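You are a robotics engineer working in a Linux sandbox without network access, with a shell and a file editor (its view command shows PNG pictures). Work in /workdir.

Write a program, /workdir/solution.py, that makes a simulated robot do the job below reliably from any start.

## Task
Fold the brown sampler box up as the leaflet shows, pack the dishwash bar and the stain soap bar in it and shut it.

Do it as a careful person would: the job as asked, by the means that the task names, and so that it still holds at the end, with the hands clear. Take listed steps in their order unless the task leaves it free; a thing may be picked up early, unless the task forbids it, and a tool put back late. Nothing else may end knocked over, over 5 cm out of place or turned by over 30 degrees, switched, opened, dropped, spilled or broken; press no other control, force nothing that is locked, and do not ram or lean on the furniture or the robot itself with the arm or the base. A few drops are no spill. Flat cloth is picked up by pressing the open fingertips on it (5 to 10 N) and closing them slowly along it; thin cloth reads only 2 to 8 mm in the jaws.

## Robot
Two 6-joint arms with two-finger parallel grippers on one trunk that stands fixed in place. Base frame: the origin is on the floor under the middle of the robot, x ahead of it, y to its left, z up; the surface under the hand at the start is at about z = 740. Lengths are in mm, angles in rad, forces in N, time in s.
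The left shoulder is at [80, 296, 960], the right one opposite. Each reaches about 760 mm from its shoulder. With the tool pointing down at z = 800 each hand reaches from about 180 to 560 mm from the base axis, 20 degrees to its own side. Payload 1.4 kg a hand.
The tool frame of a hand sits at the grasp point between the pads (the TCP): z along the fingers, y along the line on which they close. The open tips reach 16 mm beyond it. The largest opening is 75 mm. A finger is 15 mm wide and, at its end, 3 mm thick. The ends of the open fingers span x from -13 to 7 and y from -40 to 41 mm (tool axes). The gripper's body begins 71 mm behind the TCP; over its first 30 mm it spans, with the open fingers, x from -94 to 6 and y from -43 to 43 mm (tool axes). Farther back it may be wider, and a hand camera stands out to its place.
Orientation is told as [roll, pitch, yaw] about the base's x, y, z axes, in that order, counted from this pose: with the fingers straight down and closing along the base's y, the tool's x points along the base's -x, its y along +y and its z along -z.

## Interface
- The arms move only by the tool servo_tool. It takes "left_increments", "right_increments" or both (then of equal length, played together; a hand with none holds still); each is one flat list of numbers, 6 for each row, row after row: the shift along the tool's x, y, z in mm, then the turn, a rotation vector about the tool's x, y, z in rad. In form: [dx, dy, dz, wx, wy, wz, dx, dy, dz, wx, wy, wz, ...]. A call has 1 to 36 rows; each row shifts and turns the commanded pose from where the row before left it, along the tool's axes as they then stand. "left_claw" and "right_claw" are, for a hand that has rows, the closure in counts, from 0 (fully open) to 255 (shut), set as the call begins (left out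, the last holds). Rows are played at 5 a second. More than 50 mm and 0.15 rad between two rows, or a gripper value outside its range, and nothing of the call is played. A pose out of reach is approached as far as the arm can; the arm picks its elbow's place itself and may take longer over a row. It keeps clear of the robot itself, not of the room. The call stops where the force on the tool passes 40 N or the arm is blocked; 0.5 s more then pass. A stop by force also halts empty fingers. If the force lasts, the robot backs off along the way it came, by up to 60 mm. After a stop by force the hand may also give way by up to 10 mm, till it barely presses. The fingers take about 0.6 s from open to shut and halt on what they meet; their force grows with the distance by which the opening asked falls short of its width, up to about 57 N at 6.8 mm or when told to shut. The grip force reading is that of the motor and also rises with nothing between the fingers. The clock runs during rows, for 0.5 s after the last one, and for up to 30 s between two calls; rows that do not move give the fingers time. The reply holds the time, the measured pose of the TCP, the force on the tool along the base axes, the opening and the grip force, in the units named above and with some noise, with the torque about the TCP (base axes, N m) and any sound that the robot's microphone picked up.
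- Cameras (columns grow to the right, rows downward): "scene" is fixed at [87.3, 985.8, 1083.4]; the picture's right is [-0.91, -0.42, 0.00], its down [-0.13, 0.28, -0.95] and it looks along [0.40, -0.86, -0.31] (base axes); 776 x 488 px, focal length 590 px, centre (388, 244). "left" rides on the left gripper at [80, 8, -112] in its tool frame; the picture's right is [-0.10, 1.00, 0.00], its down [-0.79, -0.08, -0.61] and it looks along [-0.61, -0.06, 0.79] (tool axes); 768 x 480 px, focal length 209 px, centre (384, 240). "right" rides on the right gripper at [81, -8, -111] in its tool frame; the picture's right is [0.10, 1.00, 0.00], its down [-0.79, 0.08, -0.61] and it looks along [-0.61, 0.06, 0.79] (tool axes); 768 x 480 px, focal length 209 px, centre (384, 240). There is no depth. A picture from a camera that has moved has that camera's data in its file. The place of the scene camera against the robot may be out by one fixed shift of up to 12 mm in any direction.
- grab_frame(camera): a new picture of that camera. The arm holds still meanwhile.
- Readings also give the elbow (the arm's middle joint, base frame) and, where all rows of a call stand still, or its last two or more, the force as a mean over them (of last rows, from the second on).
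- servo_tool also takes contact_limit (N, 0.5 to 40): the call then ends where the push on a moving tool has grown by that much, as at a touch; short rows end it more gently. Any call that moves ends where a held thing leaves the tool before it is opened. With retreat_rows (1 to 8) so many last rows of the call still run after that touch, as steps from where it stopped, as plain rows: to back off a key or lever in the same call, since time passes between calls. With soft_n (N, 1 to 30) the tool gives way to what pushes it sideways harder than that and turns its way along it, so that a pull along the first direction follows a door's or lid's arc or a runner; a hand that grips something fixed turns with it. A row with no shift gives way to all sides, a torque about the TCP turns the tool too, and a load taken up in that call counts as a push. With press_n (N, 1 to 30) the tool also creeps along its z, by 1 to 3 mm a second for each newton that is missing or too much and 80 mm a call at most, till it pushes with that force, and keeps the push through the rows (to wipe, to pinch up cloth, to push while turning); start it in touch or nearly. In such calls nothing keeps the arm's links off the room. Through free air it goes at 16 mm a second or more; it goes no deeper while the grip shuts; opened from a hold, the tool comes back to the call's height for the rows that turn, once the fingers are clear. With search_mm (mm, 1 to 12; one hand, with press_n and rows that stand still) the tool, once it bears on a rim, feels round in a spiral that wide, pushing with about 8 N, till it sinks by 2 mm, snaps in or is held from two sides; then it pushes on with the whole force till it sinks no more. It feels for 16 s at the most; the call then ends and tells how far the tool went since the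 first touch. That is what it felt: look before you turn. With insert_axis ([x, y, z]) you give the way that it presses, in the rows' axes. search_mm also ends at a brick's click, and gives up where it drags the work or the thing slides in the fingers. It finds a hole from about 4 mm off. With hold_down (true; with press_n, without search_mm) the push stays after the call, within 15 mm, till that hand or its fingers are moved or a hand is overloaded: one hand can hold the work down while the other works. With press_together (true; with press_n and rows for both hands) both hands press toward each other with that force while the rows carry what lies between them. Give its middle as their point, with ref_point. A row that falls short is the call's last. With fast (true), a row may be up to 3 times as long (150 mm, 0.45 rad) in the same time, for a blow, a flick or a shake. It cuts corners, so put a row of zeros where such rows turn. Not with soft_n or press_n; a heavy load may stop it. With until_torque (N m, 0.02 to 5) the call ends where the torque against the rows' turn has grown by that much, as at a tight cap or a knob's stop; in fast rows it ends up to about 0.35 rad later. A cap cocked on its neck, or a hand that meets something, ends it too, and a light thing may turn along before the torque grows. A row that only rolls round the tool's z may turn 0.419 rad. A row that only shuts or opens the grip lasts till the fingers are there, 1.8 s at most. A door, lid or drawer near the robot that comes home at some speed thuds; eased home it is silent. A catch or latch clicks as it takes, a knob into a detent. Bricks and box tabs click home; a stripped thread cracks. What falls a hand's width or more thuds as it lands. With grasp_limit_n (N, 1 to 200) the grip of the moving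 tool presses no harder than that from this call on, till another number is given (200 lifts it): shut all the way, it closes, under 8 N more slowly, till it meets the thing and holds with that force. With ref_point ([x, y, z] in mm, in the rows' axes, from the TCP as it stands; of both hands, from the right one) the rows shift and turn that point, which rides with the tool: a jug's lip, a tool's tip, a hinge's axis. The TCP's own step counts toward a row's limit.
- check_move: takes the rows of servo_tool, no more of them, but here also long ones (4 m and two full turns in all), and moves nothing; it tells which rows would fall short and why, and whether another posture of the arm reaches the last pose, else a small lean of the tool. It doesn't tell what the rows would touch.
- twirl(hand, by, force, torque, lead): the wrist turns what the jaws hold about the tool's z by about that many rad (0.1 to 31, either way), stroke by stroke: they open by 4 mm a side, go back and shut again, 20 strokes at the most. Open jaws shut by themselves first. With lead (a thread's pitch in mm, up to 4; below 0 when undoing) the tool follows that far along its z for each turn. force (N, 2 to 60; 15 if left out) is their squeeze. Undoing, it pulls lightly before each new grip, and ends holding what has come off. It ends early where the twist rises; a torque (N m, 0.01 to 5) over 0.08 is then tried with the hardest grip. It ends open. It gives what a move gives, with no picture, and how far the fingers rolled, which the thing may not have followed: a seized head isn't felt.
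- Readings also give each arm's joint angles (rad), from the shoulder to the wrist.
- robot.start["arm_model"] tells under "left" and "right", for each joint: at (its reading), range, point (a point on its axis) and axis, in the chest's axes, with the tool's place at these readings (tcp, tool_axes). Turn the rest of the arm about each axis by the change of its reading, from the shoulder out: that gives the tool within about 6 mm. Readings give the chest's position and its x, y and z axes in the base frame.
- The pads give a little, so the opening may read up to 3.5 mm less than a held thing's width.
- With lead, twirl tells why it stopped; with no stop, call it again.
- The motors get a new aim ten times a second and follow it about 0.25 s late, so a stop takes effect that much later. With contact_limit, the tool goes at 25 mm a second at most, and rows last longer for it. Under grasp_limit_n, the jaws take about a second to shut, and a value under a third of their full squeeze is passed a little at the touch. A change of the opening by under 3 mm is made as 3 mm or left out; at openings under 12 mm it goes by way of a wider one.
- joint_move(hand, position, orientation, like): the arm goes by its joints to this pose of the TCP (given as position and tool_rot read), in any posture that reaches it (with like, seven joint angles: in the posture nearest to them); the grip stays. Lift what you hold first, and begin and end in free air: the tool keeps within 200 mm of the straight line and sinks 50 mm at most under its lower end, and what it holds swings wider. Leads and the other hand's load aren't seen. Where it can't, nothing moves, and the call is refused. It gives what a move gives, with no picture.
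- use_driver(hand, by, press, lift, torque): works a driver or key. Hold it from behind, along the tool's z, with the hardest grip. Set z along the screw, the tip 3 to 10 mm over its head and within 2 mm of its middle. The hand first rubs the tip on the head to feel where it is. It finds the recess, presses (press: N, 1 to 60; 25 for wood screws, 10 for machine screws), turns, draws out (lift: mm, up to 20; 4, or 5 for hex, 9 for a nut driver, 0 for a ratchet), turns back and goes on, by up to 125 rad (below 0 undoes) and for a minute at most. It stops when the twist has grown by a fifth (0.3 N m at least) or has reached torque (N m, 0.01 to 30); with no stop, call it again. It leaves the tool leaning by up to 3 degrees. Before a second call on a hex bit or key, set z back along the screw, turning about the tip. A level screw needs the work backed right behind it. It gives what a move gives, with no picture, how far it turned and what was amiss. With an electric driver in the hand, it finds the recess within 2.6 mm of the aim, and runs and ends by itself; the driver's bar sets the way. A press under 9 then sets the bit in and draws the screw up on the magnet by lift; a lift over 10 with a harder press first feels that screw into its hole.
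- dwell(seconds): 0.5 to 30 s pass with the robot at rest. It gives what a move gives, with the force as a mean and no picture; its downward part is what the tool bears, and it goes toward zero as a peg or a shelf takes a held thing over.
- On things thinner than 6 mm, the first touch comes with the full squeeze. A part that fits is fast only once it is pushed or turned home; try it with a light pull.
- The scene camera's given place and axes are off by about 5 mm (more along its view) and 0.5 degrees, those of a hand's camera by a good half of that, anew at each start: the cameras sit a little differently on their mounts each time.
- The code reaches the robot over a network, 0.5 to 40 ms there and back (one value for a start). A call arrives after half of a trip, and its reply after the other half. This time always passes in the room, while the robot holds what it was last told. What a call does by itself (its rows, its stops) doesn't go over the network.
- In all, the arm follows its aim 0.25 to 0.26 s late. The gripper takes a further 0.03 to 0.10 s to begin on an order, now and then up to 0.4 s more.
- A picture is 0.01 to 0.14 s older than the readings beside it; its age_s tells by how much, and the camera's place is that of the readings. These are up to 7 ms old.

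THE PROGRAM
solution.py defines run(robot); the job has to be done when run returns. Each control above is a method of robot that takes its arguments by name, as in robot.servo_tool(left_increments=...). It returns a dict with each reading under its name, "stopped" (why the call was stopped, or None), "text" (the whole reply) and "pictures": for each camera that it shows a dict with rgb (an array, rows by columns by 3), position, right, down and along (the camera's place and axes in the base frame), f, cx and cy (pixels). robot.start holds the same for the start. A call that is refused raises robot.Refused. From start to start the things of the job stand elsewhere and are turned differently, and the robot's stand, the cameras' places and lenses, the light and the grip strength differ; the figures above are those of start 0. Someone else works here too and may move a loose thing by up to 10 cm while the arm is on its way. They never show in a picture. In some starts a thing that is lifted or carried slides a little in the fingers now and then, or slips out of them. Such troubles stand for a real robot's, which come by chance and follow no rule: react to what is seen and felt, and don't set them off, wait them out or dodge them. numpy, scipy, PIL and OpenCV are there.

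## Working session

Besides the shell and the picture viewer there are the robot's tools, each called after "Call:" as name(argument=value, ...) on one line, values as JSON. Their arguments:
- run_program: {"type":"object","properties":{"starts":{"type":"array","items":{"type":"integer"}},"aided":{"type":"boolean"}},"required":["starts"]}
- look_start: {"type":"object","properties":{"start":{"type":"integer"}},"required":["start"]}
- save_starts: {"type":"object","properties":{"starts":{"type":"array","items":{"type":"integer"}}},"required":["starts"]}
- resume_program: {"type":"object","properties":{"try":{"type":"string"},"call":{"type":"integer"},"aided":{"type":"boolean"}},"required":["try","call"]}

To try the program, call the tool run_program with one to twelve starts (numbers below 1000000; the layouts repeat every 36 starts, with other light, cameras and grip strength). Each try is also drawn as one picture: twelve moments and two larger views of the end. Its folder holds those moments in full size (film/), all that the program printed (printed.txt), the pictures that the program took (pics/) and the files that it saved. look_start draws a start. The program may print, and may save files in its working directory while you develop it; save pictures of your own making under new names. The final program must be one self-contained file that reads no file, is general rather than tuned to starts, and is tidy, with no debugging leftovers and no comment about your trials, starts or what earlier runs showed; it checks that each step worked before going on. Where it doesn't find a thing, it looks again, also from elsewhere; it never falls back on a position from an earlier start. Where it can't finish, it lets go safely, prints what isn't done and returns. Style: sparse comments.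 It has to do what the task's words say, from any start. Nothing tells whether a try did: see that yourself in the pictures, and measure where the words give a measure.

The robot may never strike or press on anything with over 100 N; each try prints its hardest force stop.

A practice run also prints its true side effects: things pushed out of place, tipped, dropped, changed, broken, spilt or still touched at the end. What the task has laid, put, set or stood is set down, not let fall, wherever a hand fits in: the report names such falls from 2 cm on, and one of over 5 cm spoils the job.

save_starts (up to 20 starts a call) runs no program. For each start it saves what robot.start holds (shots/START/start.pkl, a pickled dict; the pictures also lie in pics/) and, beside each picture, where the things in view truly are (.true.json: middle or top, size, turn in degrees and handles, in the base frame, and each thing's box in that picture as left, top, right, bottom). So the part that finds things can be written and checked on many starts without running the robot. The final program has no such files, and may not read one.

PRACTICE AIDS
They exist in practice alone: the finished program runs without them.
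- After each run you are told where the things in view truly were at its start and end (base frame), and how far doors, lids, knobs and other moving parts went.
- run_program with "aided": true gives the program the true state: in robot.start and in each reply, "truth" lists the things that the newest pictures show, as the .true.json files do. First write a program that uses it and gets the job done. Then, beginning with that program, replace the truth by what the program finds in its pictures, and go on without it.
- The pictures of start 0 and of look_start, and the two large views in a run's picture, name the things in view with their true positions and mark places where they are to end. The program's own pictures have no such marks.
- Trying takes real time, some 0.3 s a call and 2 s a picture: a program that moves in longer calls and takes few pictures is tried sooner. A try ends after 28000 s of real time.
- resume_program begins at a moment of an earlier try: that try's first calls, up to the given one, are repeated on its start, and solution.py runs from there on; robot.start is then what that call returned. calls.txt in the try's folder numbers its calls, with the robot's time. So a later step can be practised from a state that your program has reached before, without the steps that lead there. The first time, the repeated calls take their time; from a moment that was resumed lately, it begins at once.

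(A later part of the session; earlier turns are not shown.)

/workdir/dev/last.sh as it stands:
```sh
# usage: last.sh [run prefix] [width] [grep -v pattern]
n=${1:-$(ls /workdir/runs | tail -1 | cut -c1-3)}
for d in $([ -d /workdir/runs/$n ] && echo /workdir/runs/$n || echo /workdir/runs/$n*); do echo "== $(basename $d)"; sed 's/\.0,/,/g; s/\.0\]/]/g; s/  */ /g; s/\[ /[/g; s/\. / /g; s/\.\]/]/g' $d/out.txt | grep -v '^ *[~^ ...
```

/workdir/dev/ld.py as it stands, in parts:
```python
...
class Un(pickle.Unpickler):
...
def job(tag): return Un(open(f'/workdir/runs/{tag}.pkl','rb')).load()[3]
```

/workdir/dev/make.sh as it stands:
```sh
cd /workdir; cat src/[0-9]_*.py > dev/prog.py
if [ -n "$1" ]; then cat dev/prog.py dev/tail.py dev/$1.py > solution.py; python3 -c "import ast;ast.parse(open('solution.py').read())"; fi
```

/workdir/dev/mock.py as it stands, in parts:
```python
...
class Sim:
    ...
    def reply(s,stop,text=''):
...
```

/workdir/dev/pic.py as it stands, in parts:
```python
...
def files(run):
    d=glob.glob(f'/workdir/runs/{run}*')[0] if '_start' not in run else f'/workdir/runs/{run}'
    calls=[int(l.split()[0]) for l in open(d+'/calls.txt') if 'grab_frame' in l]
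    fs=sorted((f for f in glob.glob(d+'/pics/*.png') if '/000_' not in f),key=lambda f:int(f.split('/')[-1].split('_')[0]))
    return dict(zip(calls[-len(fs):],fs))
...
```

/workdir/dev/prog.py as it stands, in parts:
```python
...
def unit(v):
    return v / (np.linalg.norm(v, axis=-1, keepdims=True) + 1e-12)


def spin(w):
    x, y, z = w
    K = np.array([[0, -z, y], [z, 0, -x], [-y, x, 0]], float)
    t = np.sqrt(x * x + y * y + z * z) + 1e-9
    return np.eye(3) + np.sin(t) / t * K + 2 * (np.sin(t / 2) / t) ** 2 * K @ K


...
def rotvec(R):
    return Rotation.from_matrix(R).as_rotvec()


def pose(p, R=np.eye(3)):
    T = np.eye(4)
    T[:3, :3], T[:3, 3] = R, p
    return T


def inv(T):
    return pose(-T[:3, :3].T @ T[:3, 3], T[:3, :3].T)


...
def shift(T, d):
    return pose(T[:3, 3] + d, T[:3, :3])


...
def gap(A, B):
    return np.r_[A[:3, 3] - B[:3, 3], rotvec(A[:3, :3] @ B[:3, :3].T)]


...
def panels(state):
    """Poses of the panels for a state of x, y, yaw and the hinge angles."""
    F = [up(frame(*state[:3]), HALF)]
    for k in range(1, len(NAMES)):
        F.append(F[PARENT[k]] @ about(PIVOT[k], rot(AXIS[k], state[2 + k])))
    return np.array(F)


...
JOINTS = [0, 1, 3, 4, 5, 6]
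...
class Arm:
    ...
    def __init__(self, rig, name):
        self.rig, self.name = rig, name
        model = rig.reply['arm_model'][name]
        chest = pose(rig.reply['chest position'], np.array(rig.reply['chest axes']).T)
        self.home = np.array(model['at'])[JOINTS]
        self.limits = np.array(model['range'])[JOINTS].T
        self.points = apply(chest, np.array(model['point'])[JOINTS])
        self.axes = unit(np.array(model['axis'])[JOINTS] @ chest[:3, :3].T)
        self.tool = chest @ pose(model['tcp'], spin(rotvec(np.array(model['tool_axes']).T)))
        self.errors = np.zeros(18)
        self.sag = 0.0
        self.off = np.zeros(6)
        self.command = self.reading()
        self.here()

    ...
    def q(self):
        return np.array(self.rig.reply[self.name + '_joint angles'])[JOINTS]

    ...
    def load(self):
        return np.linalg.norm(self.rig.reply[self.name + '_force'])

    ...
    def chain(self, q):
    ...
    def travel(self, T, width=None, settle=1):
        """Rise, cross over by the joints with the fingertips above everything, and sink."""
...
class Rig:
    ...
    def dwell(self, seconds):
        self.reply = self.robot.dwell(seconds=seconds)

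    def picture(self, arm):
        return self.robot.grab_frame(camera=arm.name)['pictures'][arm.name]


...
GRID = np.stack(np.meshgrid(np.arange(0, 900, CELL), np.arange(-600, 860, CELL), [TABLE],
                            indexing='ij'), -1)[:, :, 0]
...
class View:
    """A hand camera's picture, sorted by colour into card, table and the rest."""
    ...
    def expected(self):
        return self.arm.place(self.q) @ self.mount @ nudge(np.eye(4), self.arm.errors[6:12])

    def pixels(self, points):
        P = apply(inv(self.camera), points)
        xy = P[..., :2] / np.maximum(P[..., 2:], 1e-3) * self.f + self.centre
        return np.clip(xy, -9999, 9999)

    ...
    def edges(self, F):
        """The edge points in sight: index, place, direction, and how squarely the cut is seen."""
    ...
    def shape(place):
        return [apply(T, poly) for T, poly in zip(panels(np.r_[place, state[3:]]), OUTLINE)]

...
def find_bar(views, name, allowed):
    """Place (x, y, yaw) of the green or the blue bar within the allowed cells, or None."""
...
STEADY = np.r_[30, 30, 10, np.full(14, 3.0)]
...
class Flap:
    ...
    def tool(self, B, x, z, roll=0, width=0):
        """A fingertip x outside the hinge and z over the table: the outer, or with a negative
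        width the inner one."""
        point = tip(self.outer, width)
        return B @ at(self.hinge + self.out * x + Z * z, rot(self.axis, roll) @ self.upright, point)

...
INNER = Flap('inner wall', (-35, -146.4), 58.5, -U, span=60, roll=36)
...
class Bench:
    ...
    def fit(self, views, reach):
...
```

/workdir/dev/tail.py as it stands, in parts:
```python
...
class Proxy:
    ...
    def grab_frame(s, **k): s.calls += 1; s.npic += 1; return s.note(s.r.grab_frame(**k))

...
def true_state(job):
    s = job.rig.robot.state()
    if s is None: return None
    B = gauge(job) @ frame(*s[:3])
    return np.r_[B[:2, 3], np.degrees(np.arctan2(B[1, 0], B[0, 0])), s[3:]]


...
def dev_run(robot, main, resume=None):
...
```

```bash
cd /workdir; sh dev/last.sh 054_start33 150 | sed -n '/^L47/,/^L48/p' | cut -c1-60; grep -n grab runs/054_start16/calls.txt | awk '$1+0>360 && $1+0<390' | head; cat dev/pic.py | head -20; ls dev; sed -n 1,30p dev/ld.py
```

```text
L47 c625 t910 fold_wing q0.98 [380 36 -4] e[0.4 -0 -0 ] TOP7
L48 c637 t925 fold_lid_flap q0.97 [378 34 -1] e[0.7 0.2 -0.5
367:367 555.6 s grab_frame
369:369 558.0 s grab_frame
382:382 578.0 s grab_frame
384:384 580.5 s grab_frame
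386:386 582.2 s grab_frame
388:388 583.9 s grab_frame
import glob,json,cv2,numpy as np,sys
def files(run):
    d=glob.glob(f'/workdir/runs/{run}*')[0] if '_start' not in run else f'/workdir/runs/{run}'
    calls=[int(l.split()[0]) for l in open(d+'/calls.txt') if 'grab_frame' in l]
    fs=sorted((f for f in glob.glob(d+'/pics/*.png') if '/000_' not in f),key=lambda f:int(f.split('/')[-1].split('_')[0]))
    return dict(zip(calls[-len(fs):],fs))
def load(f):
    j=json.load(open(f[:-4]+'.json')); j['rgb']=cv2.imread(f)[...,::-1]; return j
if __name__=='__main__':
    ims=[]
    for a in sys.argv[2:]:
        run,cs=a.split(':'); F=files(run)
        for c in cs.split(','):
            k=max(k for k in F if k<=int(c)); im=cv2.imread(F[k]); cv2.putText(im,f'{run} c{k}',(5,20),0,.7,(0,255,255),2); ims.append(im)
    c=int(sys.argv[1]); w=min(768,1400//c); ims=[cv2.resize(i,(w,w*5//8),interpolation=cv2.INTER_AREA) for i in ims]; ims+=[ims[0]*0]*(-len(ims)%c)
    cv2.imwrite('/workdir/dev/v.png',np.vstack([np.hstack(ims[i:i+c]) for i in range(0,len(ims),c)]))
S.pkl
__pycache__
avg.py
brief.sh
cal.pkl
cal1.py
cal2.py
cal3.py
call.sh
col.py
ctl.py
design.py
dry.py
ed.py
geo.py
grip.py
grip2.py
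last.sh
lay.py
ld.py
leaf.png
m.sh
m1.py
make.sh
map.py
mj.py
mock.py
model.py
ops.py
ops2.py
ops3.py
ops4.py
ops5.py
par13.pkl
pic.py
prog.py
prog_049.py
prog_054.py
reach.py
rect.py
rob.py
sheet0.png
sheet1.png
sheet2.png
st2.py
stiff.py
t1.py
t2.py
t3.py
tab.py
tail.py
try_mock.py
v.png
vis.py
import pickle,sys,types; import prog; from prog import *
np.set_printoptions(precision=1,suppress=True,linewidth=200)
class Un(pickle.Unpickler):
    def find_class(s,m,n): return getattr(prog,n) if hasattr(prog,n) and not m.startswith(('numpy','builtins')) else super().find_class(m,n)
def job(tag): return Un(open(f'/workdir/runs/{tag}.pkl','rb')).load()[3]
```

```bash
cd /workdir; cat > dev/refit.py <<'EOF'
"""refit.py run L: redo a logged fit offline and draw it."""
import sys; sys.path.insert(0,'/workdir/dev')
from ld import *; import ld, pic
def views_of(run,L):
    e=Un(open(f'/workdir/runs/{run}/log.pkl','rb')).load()[L]; F=pic.files(run); j=job(run+'/mark_end'); vs=[]
    for s in e['views']:
        arm=getattr(j,s['arm']); arm.errors=s['errors']; q=np.zeros(7); q[JOINTS]=s['q']; j.rig.reply[arm.name+'_joint angles']=q
        p=pic.load(F[s['call']]); v=View(arm,p); v.raw=p['rgb']; vs.append(v)
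    j.prior,j.spread=e['prior'].copy(),e['spread'].copy()
    return j,vs,e
def draw(v,state,truth=None):
    im=np.ascontiguousarray(v.raw[...,::-1]).copy(); im2=(np.dstack([v.table*0,v.table,v.card])*255).astype('u1')
    for st,c in ((truth,(0,255,0)),(state,(255,0,255))):
        if st is None: continue
        for x,y in v.pixels(v.edges(panels(st))[1]): cv2.circle(im,(int(x),int(y)),1,c,-1)
    return np.hstack([im,im2])
if __name__=='__main__':
    j,vs,e=views_of(sys.argv[1],int(sys.argv[2])); st,q=j.fit(vs,e['reach']); print(q,st,e['prior'][:3],e['truth'])
    cv2.imwrite('/workdir/dev/v.png',cv2.resize(np.vstack([draw(v,st,e['truth']) for v in vs]),None,fx=.8,fy=.8,interpolation=cv2.INTER_AREA))
EOF
python3 dev/refit.py 054_start16 30
```

```text
0.84646934 [428.8  99.2  -4.   87.8  86.6  85.6  87.8  92.1  90.4  -2.3  -0.4  25.4  -2.5  -0.1  -6.    0.3   3.3] [425.3  75.6  -3.5] [417.   90.7  -5.1  87.7  87.9  90.3  89.9  90.2  90.4  -0.7  -1.3  11.2   0.3  -0.    0.7   0.    0. ]
```

View /workdir/dev/v.png

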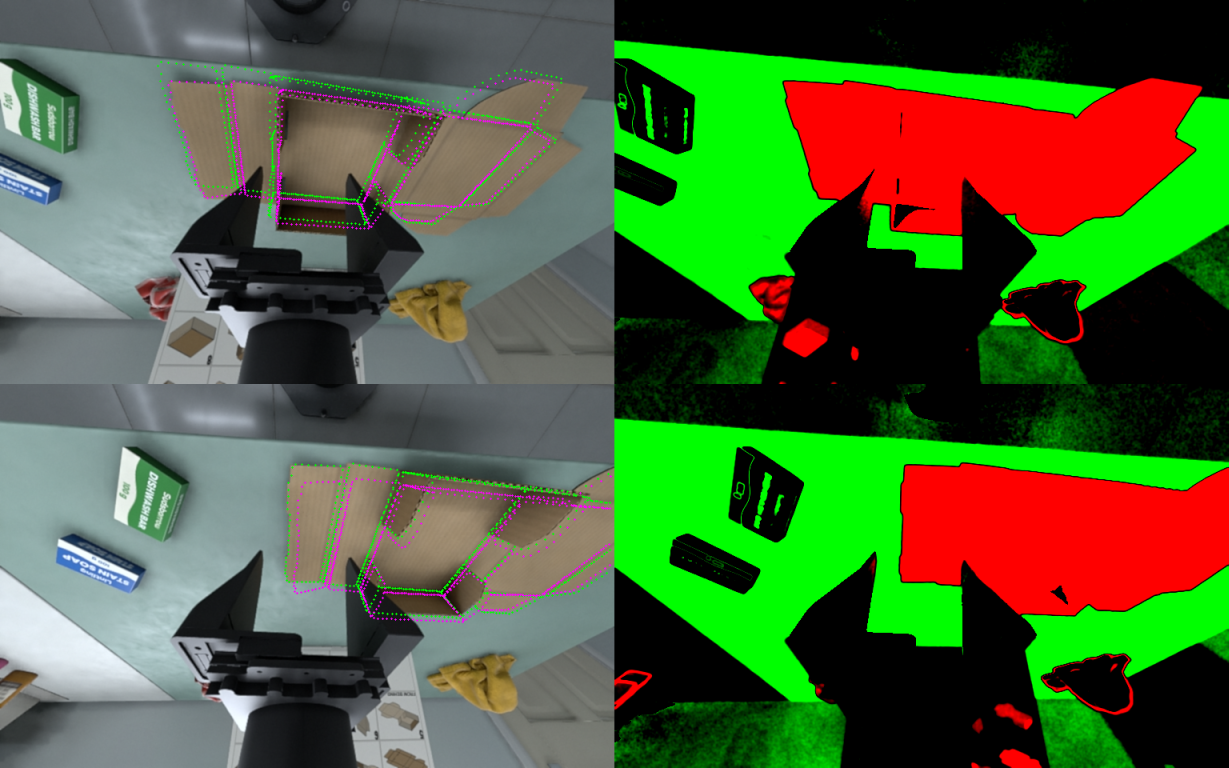

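```bash
cd /workdir; cat > dev/t4.py <<'EOF'
import sys; sys.path.insert(0,'/workdir/dev')
from refit import *
run=sys.argv[1]; log=Un(open(f'/workdir/runs/{run}/log.pkl','rb')).load(); F=pic.files(run); j=job(run+'/mark_end'); M={}
import json
for L,e in enumerate(log):
    for s in e['views']:
        arm=getattr(j,s['arm']); p=json.load(open(F[s['call']][:-4]+'.json'))
        axes=np.array([p[k] for k in ('right','down','along')]).T
        m=inv(arm.chain(s['q'])[0])@pose(p['position'],spin(rotvec(axes)))
        M.setdefault(s['arm'],[]).append((L,s['call'],m,s['q'],p.get('age_s'),e.get('quality',0)))
for a,ms in M.items():
    g=np.array([gap(m[2],ms[0][2]) for m in ms]); g-=np.median(g,0); d=np.linalg.norm(g*np.repeat([1,200],3),axis=1)
    print(a,np.percentile(d,[50,90]))
    for k in np.argsort(-d)[:5]: print('  ',ms[k][:2],round(d[k],1),np.round(ms[k][3],2).tolist(),ms[k][4],round(float(ms[k][5]),2))
    if len(sys.argv)>2:
        for k,m in enumerate(ms):
            if m[0] in eval(sys.argv[2]): print('  *',m[:2],round(d[k],1),np.round(m[3],2).tolist(),m[4])
EOF
python3 dev/t4.py 054_start16 "[28,29,30,32]"
```

```text
left [0.6 1.5]
   (12, 204) 2.4 [0.45, -0.18, 2.46, 0.87, 1.57, 2.03] 0.046 0.97
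   (12, 206) 2.4 [0.35, 0.76, 1.31, 1.07, 1.57, 1.96] 0.032 0.97
   (0, 5) 2.2 [-0.06, 0.06, 2.05, 0.8, 1.31, 0.78] 0.024 0.0
   (2, 32) 2.1 [0.93, 0.6, 1.7, 0.9, 2.38, 1.54] 0.025 0.0
   (2, 30) 2.0 [-0.13, 0.96, 1.32, 1.45, 1.09, 0.38] 0.03 0.0
right [0.9 1.5]
   (3, 52) 1.9 [0.97, 0.72, 1.17, 0.75, 2.05, -0.72] 0.046 0.0
   (3, 46) 1.8 [0.54, 0.76, 1.25, 1.2, 0.88, 1.84] 0.028 0.0
   (20, 275) 1.6 [0.72, 0.51, 1.6, 0.96, 1.57, -0.9] 0.036 0.96
   (3, 54) 1.5 [0.66, 0.54, 1.73, 0.83, 0.86, -1.1] 0.046 0.0
   (13, 209) 1.5 [0.74, 0.54, 1.52, 0.98, 1.57, -0.88] 0.034 0.95
  * (28, 352) 0.8 [0.79, 1.05, 0.67, 1.31, 1.57, 0.74] 0.023
  * (28, 354) 0.6 [0.53, 0.65, 1.48, 0.92, 1.57, 0.49] 0.028
  * (29, 367) 1.2 [0.8, 1.11, 0.55, 1.36, 1.57, 0.78] 0.042
  * (29, 369) 0.9 [0.55, 0.64, 1.49, 0.93, 1.57, 0.55] 0.028
  * (30, 382) 0.4 [0.78, 1.11, 0.55, 1.36, 1.57, 0.8] 0.027
  * (30, 384) 0.6 [0.55, 0.64, 1.48, 0.92, 1.57, 0.58] 0.023
  * (32, 401) 0.9 [0.82, 1.04, 0.67, 1.3, 1.57, 0.85] 0.051
  * (32, 403) 0.3 [0.59, 0.64, 1.49, 0.92, 1.57, 0.64] 0.023
```

```bash
cd /workdir; cat > dev/t5.py <<'EOF'
import sys; sys.path.insert(0,'/workdir/dev')
from refit import *
for L in (28,29,30,32):
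    j,vs,e=views_of('054_start16',L)
    for v in vs:
        p=find_bar([v],'dishwash bar',np.ones(GRID.shape[:2],bool))
        v.camera=v.expected(); st,q=j.fit([v],60)
        print(L,'bar',p,'box err',st[:3]-e['truth'][:3],round(float(q),2))
EOF
python3 dev/t5.py
```

```text
28 bar [ 364. -276.  136.] box err [1.9 0.6 0.3] 0.98
28 bar [ 360. -272.  140.] box err [-1.   1.6  0.7] 0.99
29 bar [ 376. -264.  142.] box err [15.5 33.5 -0.6] 0.9
29 bar [ 360. -268.  142.] box err [-1.3  1.4  0.3] 0.99
30 bar [ 372. -264.  140.] box err [10.9 15.2  0.5] 0.97
30 bar [ 356. -272.  142.] box err [-5.8 -0.   1.2] 0.99
32 bar [ 360. -272.  140.] box err [1.7 1.6 0.7] 0.98
32 bar [ 360. -272.  140.] box err [-0.9  1.4  0.9] 0.98
```

```bash
cd /workdir; cat > dev/m1.py <<'EOF'


def main(job):
    job.spread = STEADY.copy(); arm = job.right; p = job.rig.robot
    print(arm.limits)
    T = job.B @ INNER.tool(np.eye(4), -120, job.rig.clear); d = unit((T[:3, 3] - arm.points[0]) * [1, 1, 0])
    for k in (-15, -5, 0, 4, 8, 12, -15):
        arm.travel(shift(T, d * k), 75, settle=0)
        for wait in (0, 2):
            if wait: job.rig.dwell(wait)
            v = View(arm, job.rig.picture(arm)); st, q = job.fit([v], 60)
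            print(k, wait, np.round(arm.q, 2).tolist(), np.round(job.rig.reply['right_force']), job.rig.reply['right_elbow'], st[:3] - true_state(job)[:3], job.rig.reply['right_joint angles'][2])
        job.rig.robot.grab_frame(camera='scene')
        arm.travel(job.B @ INNER.tool(np.eye(4), 25, 90), 75, settle=0)
def run(robot): dev_run(robot, main, '054_start16/mark_c354')
EOF
sh dev/make.sh m1
```

```text
(no output)
```

Call:
resume_program(try="054_start16", call=354, aided=true)

```text
start 16: the program ran to its end; ended at 570 s after 30 calls; force stops 2, the hardest at 40 N; side effects: none; picture: runs/056_start16/film.png
truly, at the start (base frame, mm): brown sampler box middle [466.0, 60.0, 741.0], turned 34.0 degrees; dishwash bar middle [423.0, -315.0, 749.0], turned -37.0 degrees; brown sampler box inside top [465.0, 62.0, 743.0], turned 34.0 degrees; stain soap bar middle [607.0, -315.0, 749.0], turned -131.0 degrees; brown sampler box lid flap middle [290.0, 324.0, 741.0], turned to 0.0 degrees (shut 90.0, open 0.0); brown sampler box left front ear middle [429.0, -93.0, 741.0], turned to -0.0 degrees (shut 90.0, open 0.0); brown sampler box right lid wing middle [431.0, 301.0, 741.0], turned to 0.0 degrees (shut 90.0, open 0.0); brown sampler box lid middle [346.0, 240.0, 741.0], turned to 0.0 degrees (shut 90.0, open 0.0); brown sampler box left side middle [369.0, -4.0, 741.0], turned to 0.0 degrees (shut 90.0, open 0.0); brown sampler box left lid wing middle [257.0, 185.0, 741.0], turned to -0.0 degrees (shut 90.0, open 0.0); brown sampler box inner wall middle [563.0, -86.0, 741.0], turned to 0.0 degrees (shut 90.0, open 0.0); brown sampler box wall top middle [545.0, -59.0, 741.0], turned to 0.0 degrees (shut 90.0, open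 0.0); brown sampler box front wall middle [527.0, -32.0, 741.0], turned to -0.0 degrees (shut 90.0, open 0.0); brown sampler box back wall middle [404.0, 152.0, 741.0], turned to -0.0 degrees (shut 90.0, open 0.0); brown sampler box right back ear middle [502.0, 214.0, 741.0], turned to 0.0 degrees (shut 90.0, open 0.0); brown sampler box left back ear middle [310.0, 86.0, 741.0], turned to 0.0 degrees (shut 90.0, open 0.0)
truly, at the end (base frame, mm): brown sampler box middle [426.0, 84.0, 742.0], turned 0.0 degrees; dishwash bar middle [379.0, -262.0, 749.0], turned -36.0 degrees; brown sampler box inside top [426.0, 85.0, 743.0], turned 0.0 degrees; stain soap bar middle [477.0, -378.0, 749.0], turned -132.0 degrees; brown sampler box left side middle [338.0, 84.0, 771.0], turned to 88.2 degrees (shut 90.0, open 0.0); brown sampler box left front ear middle [368.0, 6.0, 772.0], turned to 90.7 degrees (shut 90.0, open 0.0); brown sampler box left back ear middle [368.0, 162.0, 771.0], turned to 90.1 degrees (shut 90.0, open 0.0); brown sampler box right front ear middle [484.0, 6.0, 772.0], turned to 90.5 degrees (shut 90.0, open 0.0); brown sampler box right side middle [514.0, 84.0, 771.0], turned to 87.9 degrees (shut 90.0, open 0.0); brown sampler box front wall middle [426.0, -27.0, 742.0], turned to -0.1 degrees (shut 90.0, open 0.0); brown sampler box right back ear middle [484.0, 162.0, 772.0], turned to 90.5 degrees (shut 90.0, open 0.0); brown sampler box back wall middle [426.0, 195.0, 742.0], turned to 0.1 degrees (shut 90.0, open 0.0); brown sampler box wall top middle [426.0, -59.0, 742.0], turned to -1.1 degrees (shut 90.0, open 0.0); brown sampler box left lid wing middle [322.0, 303.0, 742.0], turned to 0.0 degrees (shut 90.0, open 0.0); brown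 sampler box inner wall middle [426.0, -91.0, 746.0], turned to 9.6 degrees (shut 90.0, open 0.0); brown sampler box lid flap middle [426.0, 401.0, 742.0], turned to 0.0 degrees (shut 90.0, open 0.0)
truly, parts that move: brown sampler box lid flap turns from 90 (shut) to 0 (open) degrees: 0 at the start, 0 to 0 on the way, 0 at the end; brown sampler box left front ear turns from 90 (shut) to 0 (open) degrees: -0 at the start, -26.7 to 172.1 on the way, 90.7 at the end; brown sampler box right lid wing turns from 90 (shut) to 0 (open) degrees: 0 at the start, 0 to 0.8 on the way, 0.7 at the end; brown sampler box lid turns from 90 (shut) to 0 (open) degrees: 0 at the start, -0.5 to 0.2 on the way, 0 at the end; brown sampler box left side turns from 90 (shut) to 0 (open) degrees: 0 at the start, 0 to 147.4 on the way, 88.2 at the end; brown sampler box left lid wing turns from 90 (shut) to 0 (open) degrees: -0 at the start, -0 to -0 on the way, 0 at the end; brown sampler box inner wall turns from 90 (shut) to 0 (open) degrees: 0 at the start, 0 to 32.3 on the way, 9.6 at the end; brown sampler box wall top turns from 90 (shut) to 0 (open) degrees: 0 at the start, -1.1 to 4.2 on the way, -1.1 at the end
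```

```bash
cd /workdir; sh dev/last.sh 056 300 "^L"
```

```text
== 056_start16
[[-2.6 -1.5 0 -1.5 0 -2.1]
 [3 2.1 3.1 1.5 3.1 2.1]]
-15 0 [0.8, 0.97, 0.82, 1.24, 1.57, 0.77] [-8 -8 -2] [226, -130.1, 1110] [1.1 -0.1 0.2] 0.0
-15 2 [0.8, 0.97, 0.82, 1.24, 1.57, 0.78] [-7 -7 -0] [226, -130.1, 1110] [1.4 -0.1 0.3] 0.0
-5 0 [0.8, 1.07, 0.63, 1.34, 1.57, 0.78] [-9 -8 -2] [235.1, -119, 1087] [3.7 2.4 0.3] 0.0
-5 2 [0.8, 1.07, 0.62, 1.34, 1.57, 0.78] [-7 -8 -2] [235.1, -119, 1087] [2.8 1.3 0.3] 0.0
0 0 [0.8, 1.1, 0.57, 1.36, 1.57, 0.78] [-7 -9 -1] [237.9, -117.1, 1079.9] [8.7 11.7 0.1] 0.0
0 2 [0.8, 1.1, 0.56, 1.36, 1.57, 0.78] [-7 -8 -2] [238.1, -117, 1079] [3.6 2.1 0.3] 0.0
4 0 [0.8, 1.14, 0.48, 1.33, 1.57, 0.78] [-7 -8 -2] [241, -112.9, 1069.1] [31 40.9 -0.4] 0.0
4 2 [0.8, 1.15, 0.47, 1.33, 1.57, 0.79] [-8 -8 -4] [242.3, -112, 1067] [5.1 3.9 0.4] 0.0
8 0 [0.8, 1.21, 0.34, 1.33, 1.57, 0.78] [-5 -5 -2] [246, -109, 1053.1] [32.1 43 -0.4] 0.0
 STOP 381 ght hand): F at 40 N (the readings are fro dwell>dwell:1684
8 2 [0.8, 1.24, 0.43, 1.27, 1.58, 0.78] [-10 -11 -5] [247.9, -106, 1044.8] [10.3 9.2 0.3] 0.0
 STOP 384 row 2 (right hand): F at 40 N (the reading 
GAVE UP an arm was held up
MARK end c384 t570 pics15 real22 cpu2
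```

```bash
cd /workdir && wc -l src/* && cat src/1_geom.py src/2_robot.py
```

```text
  206 src/1_geom.py
  214 src/2_robot.py
  292 src/3_vision.py
  319 src/4_job.py
  620 src/5_fold.py
 1651 total
"""Fold the sampler box as the leaflet shows, pack the two bars in it and shut it.

Lengths are in mm and hinge angles in degrees. The box frame lies on the table under the
middle of the floor panel: u runs to the box's right side, v towards the lid.
"""
import re
from collections import Counter
from contextlib import suppress

import cv2
import numpy as np
from scipy.spatial.transform import Rotation

U, V, Z = np.eye(3)
TABLE = 740.0
HALF = 1.5


class Failed(Exception):
    pass


class HeldUp(Failed):
    pass


# ---------------------------------------------------------------- geometry

def sin(deg):
    return np.sin(np.radians(deg))


def cos(deg):
    return np.cos(np.radians(deg))


def tan(deg):
    return np.tan(np.radians(deg))


def wrap(deg):
    return (deg + 180) % 360 - 180


def unit(v):
    return v / (np.linalg.norm(v, axis=-1, keepdims=True) + 1e-12)


def spin(w):
    x, y, z = w
    K = np.array([[0, -z, y], [z, 0, -x], [-y, x, 0]], float)
    t = np.sqrt(x * x + y * y + z * z) + 1e-9
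    return np.eye(3) + np.sin(t) / t * K + 2 * (np.sin(t / 2) / t) ** 2 * K @ K


def rot(axis, deg):
    return spin(np.radians(deg) * np.asarray(axis, float))


def rotvec(R):
    return Rotation.from_matrix(R).as_rotvec()


def pose(p, R=np.eye(3)):
    T = np.eye(4)
    T[:3, :3], T[:3, 3] = R, p
    return T


def inv(T):
    return pose(-T[:3, :3].T @ T[:3, 3], T[:3, :3].T)


def apply(T, points):
    return np.asarray(points) @ T[:3, :3].T + T[:3, 3]


def shift(T, d):
    return pose(T[:3, 3] + d, T[:3, :3])


def up(T, d):
    return shift(T, Z * d)


def about(point, R):
    return pose(point - R @ point, R)


def nudge(T, twist):
    return pose(T[:3, 3] + twist[:3], spin(twist[3:]) @ T[:3, :3])


def gap(A, B):
    return np.r_[A[:3, 3] - B[:3, 3], rotvec(A[:3, :3] @ B[:3, :3].T)]


def between(A, B, step, turn=.12, n=0):
    w, d = rotvec(A[:3, :3].T @ B[:3, :3]), B[:3, 3] - A[:3, 3]
    n = n or int(np.ceil(max(1, np.linalg.norm(d) / step, np.linalg.norm(w) / turn)))
    return [pose(A[:3, 3] + d * k / n, A[:3, :3] @ spin(w * k / n)) for k in range(1, n + 1)]


def frame(x, y, yaw):
    return pose([x, y, TABLE], rot(Z, yaw))


def down(x=-U):
    """Fingers straight down, with the camera on the side x."""
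    return np.c_[x, np.cross(-Z, x), -Z]


def tip(side=0, width=0):
    return np.array([0, side * width / 2, 16.0])


def at(p, R, point=tip()):
    return pose(np.asarray(p, float) - R @ point, R)


# ---------------------------------------------------------------- the blank

def mirrored(poly):
    return [(-u, v) for u, v in poly][::-1]


def flipped(poly):
    return [(u, -v) for u, v in poly][::-1]


def symmetric(poly):
    return poly + mirrored(poly)


SIDE = [(86.5, -78.2), (145, -78.2), (145, 78.2), (86.5, 78.2)]
EAR = [(90, 78.2), (143.3, 78.2), (143.3, 118), (134.5, 138.5), (90, 138.5)]
WING = [(82, 146), (91.2, 148.5), (101.4, 154.2), (113.4, 167), (122.8, 181), (133.3, 203),
        (133.3, 267.5), (82, 287.3)]
# name: parent, point on the hinge, way out from the hinge, outline
PANELS = {
    'floor': (None, (0, 0), V, symmetric([(86.5, -81.5), (86.5, 81.5)])),
    'right side': ('floor', (86.5, 0), U, SIDE),
    'left side': ('floor', (-86.5, 0), -U, mirrored(SIDE)),
    'right back ear': ('right side', (0, 78.2), V, EAR),
    'left back ear': ('left side', (0, 78.2), V, mirrored(EAR)),
    'right front ear': ('right side', (0, -78.2), -V, flipped(EAR)),
    'left front ear': ('left side', (0, -78.2), -V, flipped(mirrored(EAR))),
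    'front wall': ('floor', (0, -81.5), -V, symmetric([(88, -139.7), (88, -81.5)])),
    'wall top': ('front wall', (0, -139.7), -V, symmetric([(85, -146.4), (85, -139.7)])),
    'inner wall': ('wall top', (0, -146.4), -V, symmetric([(81.6, -203.3), (84.5, -146.4)])),
    'back wall': ('floor', (0, 81.5), V, symmetric([(88, 81.5), (88, 139.5)])),
    'lid': ('back wall', (0, 139.5), V, symmetric([(82, 139.5), (82, 292.6)])),
    'right wing': ('lid', (82, 0), U, WING),
    'left wing': ('lid', (-82, 0), -U, mirrored(WING)),
    'lid flap': ('lid', (0, 292.6), V, symmetric([(78.5, 292.6), (66.3, 343.2)])),
}
NAMES = list(PANELS)
PARENT = [NAMES.index(p[0] or 'floor') for p in PANELS.values()]
PIVOT = np.array([(*p[1], 0) for p in PANELS.values()], float)
AXIS = np.array([np.cross(p[2], Z) for p in PANELS.values()])
OUTLINE = [np.array([(u, v, 0) for u, v in p[3]], float) for p in PANELS.values()]


def describe_panels():
    """Half-planes that bound each panel, points along its edges, and which hinges carry it."""
    bounds = np.zeros((len(NAMES), 8, 3))
    carries = np.eye(len(NAMES))
    edges = []
    for k, poly in enumerate(OUTLINE):
        carries[k] = np.maximum(carries[k], carries[PARENT[k]])
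        for i, (a, b) in enumerate(zip(poly, np.roll(poly, -1, 0))):
            normal = np.cross(unit(b - a), Z)
            bounds[k, i] = normal[0], normal[1], normal @ a
            n = int(np.linalg.norm(b - a) / 7)
            edges += [np.r_[k, a + (b - a) * (j + .5) / n, normal] for j in range(n)]
    edges = np.array(edges)
    panel, point, normal = edges[:, 0].astype(int), edges[:, 1:4], edges[:, 4:]
    cut = np.ones(len(edges), bool)
    for k in range(1, len(NAMES)):
        on_hinge = np.linalg.norm(np.cross(point - PIVOT[k], AXIS[k]), axis=1) < .1
        cut &= ~(on_hinge & ((panel == k) | (panel == PARENT[k])))
    point[(point[:, 1] < -203) & (abs(abs(point[:, 0]) - 47) < 17), 1] -= 3
    return bounds, carries, panel, point, normal, cut


BOUNDS, CARRIES, EDGE_PANEL, EDGE_POINT, EDGE_NORMAL, EDGE_CUT = describe_panels()


def panels(state):
    """Poses of the panels for a state of x, y, yaw and the hinge angles."""
    F = [up(frame(*state[:3]), HALF)]
    for k in range(1, len(NAMES)):
        F.append(F[PARENT[k]] @ about(PIVOT[k], rot(AXIS[k], state[2 + k])))
    return np.array(F)


def first_hit(F, eye, points):
    """Share of the way from the eye to each point at which a panel is met."""
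    R = F[:, :3, :3]
    e = ((eye - F[:, :3, 3])[:, None] @ R)
    d = (points - eye) @ R
    s = -e[..., 2] / (d[..., 2] + 1e-9)
    q = e + s[..., None] * d
    q[..., 2] = -1
    inside = (q @ BOUNDS.transpose(0, 2, 1) <= 0).all(2) & (s > 0)
    return np.where(inside, s, np.inf).min(0)


# ---------------------------------------------------------------- the arms

JOINTS = [0, 1, 3, 4, 5, 6]
STIFFNESS = np.array([280, 280, 280, 17, 15, 15.0])
# joint zeros, camera mount, shoulder mount
ERROR_SPREAD = np.repeat([.04, 3, .006, 4, .01], [6, 3, 3, 3, 3])
HAND = np.array([(x, y * side, z) for side in (-1, 1)
                 for x, y, z in ((98, 12, -120), (-94, 48, -70), (0, 48, -70), (-45, 30, -175))])


class Arm:
    """One arm. Goals are true poses; the command leads them by a joint offset, which makes up
    for friction or sets a push."""

    def __init__(self, rig, name):
        self.rig, self.name = rig, name
        model = rig.reply['arm_model'][name]
        chest = pose(rig.reply['chest position'], np.array(rig.reply['chest axes']).T)
        self.home = np.array(model['at'])[JOINTS]
        self.limits = np.array(model['range'])[JOINTS].T
        self.points = apply(chest, np.array(model['point'])[JOINTS])
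        self.axes = unit(np.array(model['axis'])[JOINTS] @ chest[:3, :3].T)
        self.tool = chest @ pose(model['tcp'], spin(rotvec(np.array(model['tool_axes']).T)))
        self.errors = np.zeros(18)
        self.sag = 0.0
        self.off = np.zeros(6)
        self.command = self.reading()
        self.here()

    @property
    def q(self):
        return np.array(self.rig.reply[self.name + '_joint angles'])[JOINTS]

    @property
    def width(self):
        return self.rig.reply[self.name + '_gripper_width']

    @property
    def load(self):
        return np.linalg.norm(self.rig.reply[self.name + '_force'])

    def reading(self):
        reply = self.rig.reply
        R = Rotation.from_euler('xyz', reply[self.name + '_tool_rot']).as_matrix()
        return pose(reply[self.name + '_position'], R @ down())

    def chain(self, q):
        R, t, points, axes = np.eye(3), np.zeros(3), [], []
        for p, a, turn in zip(self.points, self.axes, q - self.home):
            points.append(R @ p + t)
            axes.append(R @ a)
            R = R @ spin(a * turn)
            t = points[-1] - R @ p
        T, axes = pose(t, R) @ self.tool, np.array(axes)
        return T, np.r_[np.cross(axes, T[:3, 3] - points).T, axes.T]

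    def solve(self, T, q):
        weight = np.repeat([1, 200.0], 3)
        for _ in range(60):
            F, J = self.chain(q)
            e, J = gap(T, F) * weight, J * weight[:, None]
            if np.linalg.norm(e) < .02:
                break
            dq = np.linalg.solve(J.T @ J + 25 * np.eye(6), J.T @ e)
            q = np.clip(q + dq / max(1, abs(dq).max() / .4), *self.limits)
        return q

    def shoulder(self):
        return nudge(pose(self.points[0]), self.errors[12:]) @ pose(-self.points[0])

    def place(self, q):
        return self.shoulder() @ self.chain(q + self.errors[:6])[0]

    def true(self, q=None):
        return up(self.place(self.q if q is None else q), self.sag)

    def joints(self, T, q):
        zeros = self.errors[:6]
        return self.solve(inv(self.shoulder()) @ up(T, -self.sag), q + zeros) - zeros

    def posture(self, T):
        d = T[:3, 3] - self.points[0]
        return self.joints(T, np.array([-np.arctan2(d[1], d[0]), .3, 1.7, 1.2, 1.57, 0]))

    def reaches(self, T):
        return np.linalg.norm(gap(self.true(self.posture(T)), T) * np.repeat([1, 200], 3)) < 1.5

    def fits(self, T):
        """In reach with the elbow well bent, and clear of the trunk."""
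        return self.reaches(T) and self.posture(T)[2] > .6 and apply(T, HAND)[:, 0].min() > 165

    def easy(self, T):
        """A quick test of reach for an upright tool."""
        d = T[:2, 3] - self.points[0, :2]
        wrist = wrap(np.degrees(np.arctan2(-T[1, 0], -T[0, 0]) - np.arctan2(d[1], d[0])))
        return T[0, 3] > 235 and np.linalg.norm(d) < 462 and abs(wrist) < 110

    def lag(self):
        return self.solve(self.command, self.q) - self.q

    def here(self):
        self.goal = self.true()

    def plan(self, goals, push=None, point=tip(), off=0, step=30, turn=.12, n=0, hold=0):
        poses, last = [], self.goal
        for T in goals if isinstance(goals, list) else [goals]:
            poses += between(last, T, step, turn, n)
            last = T
        qs = [self.joints(self.goal, self.q)]
        for T in poses:
            qs.append(self.joints(T, qs[-1]))
        before, self.off = self.solve(self.command, self.q) - qs[0], np.zeros(6) + off
        if push is not None:
            T, J = self.chain(qs[-1])
            self.off += J.T @ np.r_[push, np.cross(T[:3, :3] @ point, push)] / 1000 / STIFFNESS
        path = [self.command]
        for k in range(1, len(qs)):
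            q = qs[k] + before + (self.off - before) * k / len(poses)
            q = np.clip(q, self.limits[0] + .004, self.limits[1] - .004)
            path += between(path[-1], self.chain(q)[0], 45, .14)
        self.goal = last
        return path[1:] + path[-1:] * hold

    def move(self, goals, width=None, grip=200, **how):
        """Follow the goals; width sets the opening and grip limits the squeeze."""
        extra = {}
        if width is not None:
            extra = {self.name + '_claw': int(round(255 * (1 - np.clip(width, 0, 75) / 75))),
                     'grasp_limit_n': grip}
        self.rig.play({self: self.plan(goals, **how)}, **extra)

    def stay(self, **how):
        self.move(self.goal, off=self.off, **how)

    def settle(self, times=1):
        for _ in range(times):
            e = gap(self.goal, self.true())
            if np.linalg.norm(e[:3]) > .8 or np.linalg.norm(e[3:]) > .008:
                self.move(self.goal, off=self.lag())

    def travel(self, T, width=None, settle=1):
        """Rise, cross over by the joints with the fingertips above everything, and sink."""
        ends = [up(P, max(0, TABLE + self.rig.clear - apply(P, tip())[2])) for P in (self.goal, T)]
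        qa, qb = self.joints(ends[0], self.q), self.posture(ends[1])
        n = int(np.ceil(max(1, *abs(qb - qa) / .35)))
        way = [self.true(qa + (qb - qa) * k / n) for k in range(n + 1)]
        way = way[int(ends[0][2, 3] == self.goal[2, 3]):] + [T] * int(ends[1][2, 3] > T[2, 3])
        self.move(way, width, step=42, hold=int(not settle))
        self.settle(settle)

    def bear(self, newtons):
        self.here()
        self.move(self.goal, push=-newtons * Z, n=2)

    def press(self, T, newtons, width):
        self.travel(up(T, 8), width)
        self.move(up(T, -2), step=5)
        self.bear(newtons)

    def rise(self, height, width=None):
        self.here()
        if width is not None:
            self.move(self.goal, width, n=2)
        self.move([self.goal, up(self.goal, height)])


class Rig:
    def __init__(self, robot):
        self.robot, self.reply = robot, robot.start
        self.left, self.right = Arm(self, 'left'), Arm(self, 'right')
        self.clear = 110
        self.clicks = 0

    def play(self, paths, **extra):
        """Play the paths together. A stop because the jaws lost touch with something is not an
        obstacle, so the rest is still played."""
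        arms = (self.left, self.right)
        n = max(map(len, paths.values()))
        paths = {arm: path + path[-1:] * (n - len(path)) for arm, path in paths.items()}
        rows = {}
        for arm, path in paths.items():
            rows[arm.name + '_increments'] = flat = []
            for T in path[:36]:
                step = inv(arm.command) @ T
                flat += [float(x) for x in (*step[:3, 3], *rotvec(step[:3, :3]))]
                arm.command = T
        self.reply = self.robot.servo_tool(**rows, **extra)
        self.clicks += self.reply['text'].count('click')
        stopped = self.reply['stopped']
        slip = re.search(r'row (\d+).*held thing', stopped or '')
        if slip:
            rest = {arm: paths.get(arm, [arm.command]) for arm in arms}
            for arm, path in rest.items():
                path = path[min(int(slip[1]), len(path)) - 1:]
                arm.command = arm.reading()
                rest[arm] = between(arm.command, path[0], 30) + path[1:]
            return self.play(rest)
        if stopped or 'short by' in self.reply['text']:
            n = 0
            for arm in arms if stopped else paths:
                arm.command, arm.off = arm.reading(), np.zeros(6)
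                arm.here()
        if stopped:
            raise HeldUp('an arm was held up')
        if n > 36:
            self.play({arm: path[36:] for arm, path in paths.items()})

    def dwell(self, seconds):
        self.reply = self.robot.dwell(seconds=seconds)

    def picture(self, arm):
        return self.robot.grab_frame(camera=arm.name)['pictures'][arm.name]
```

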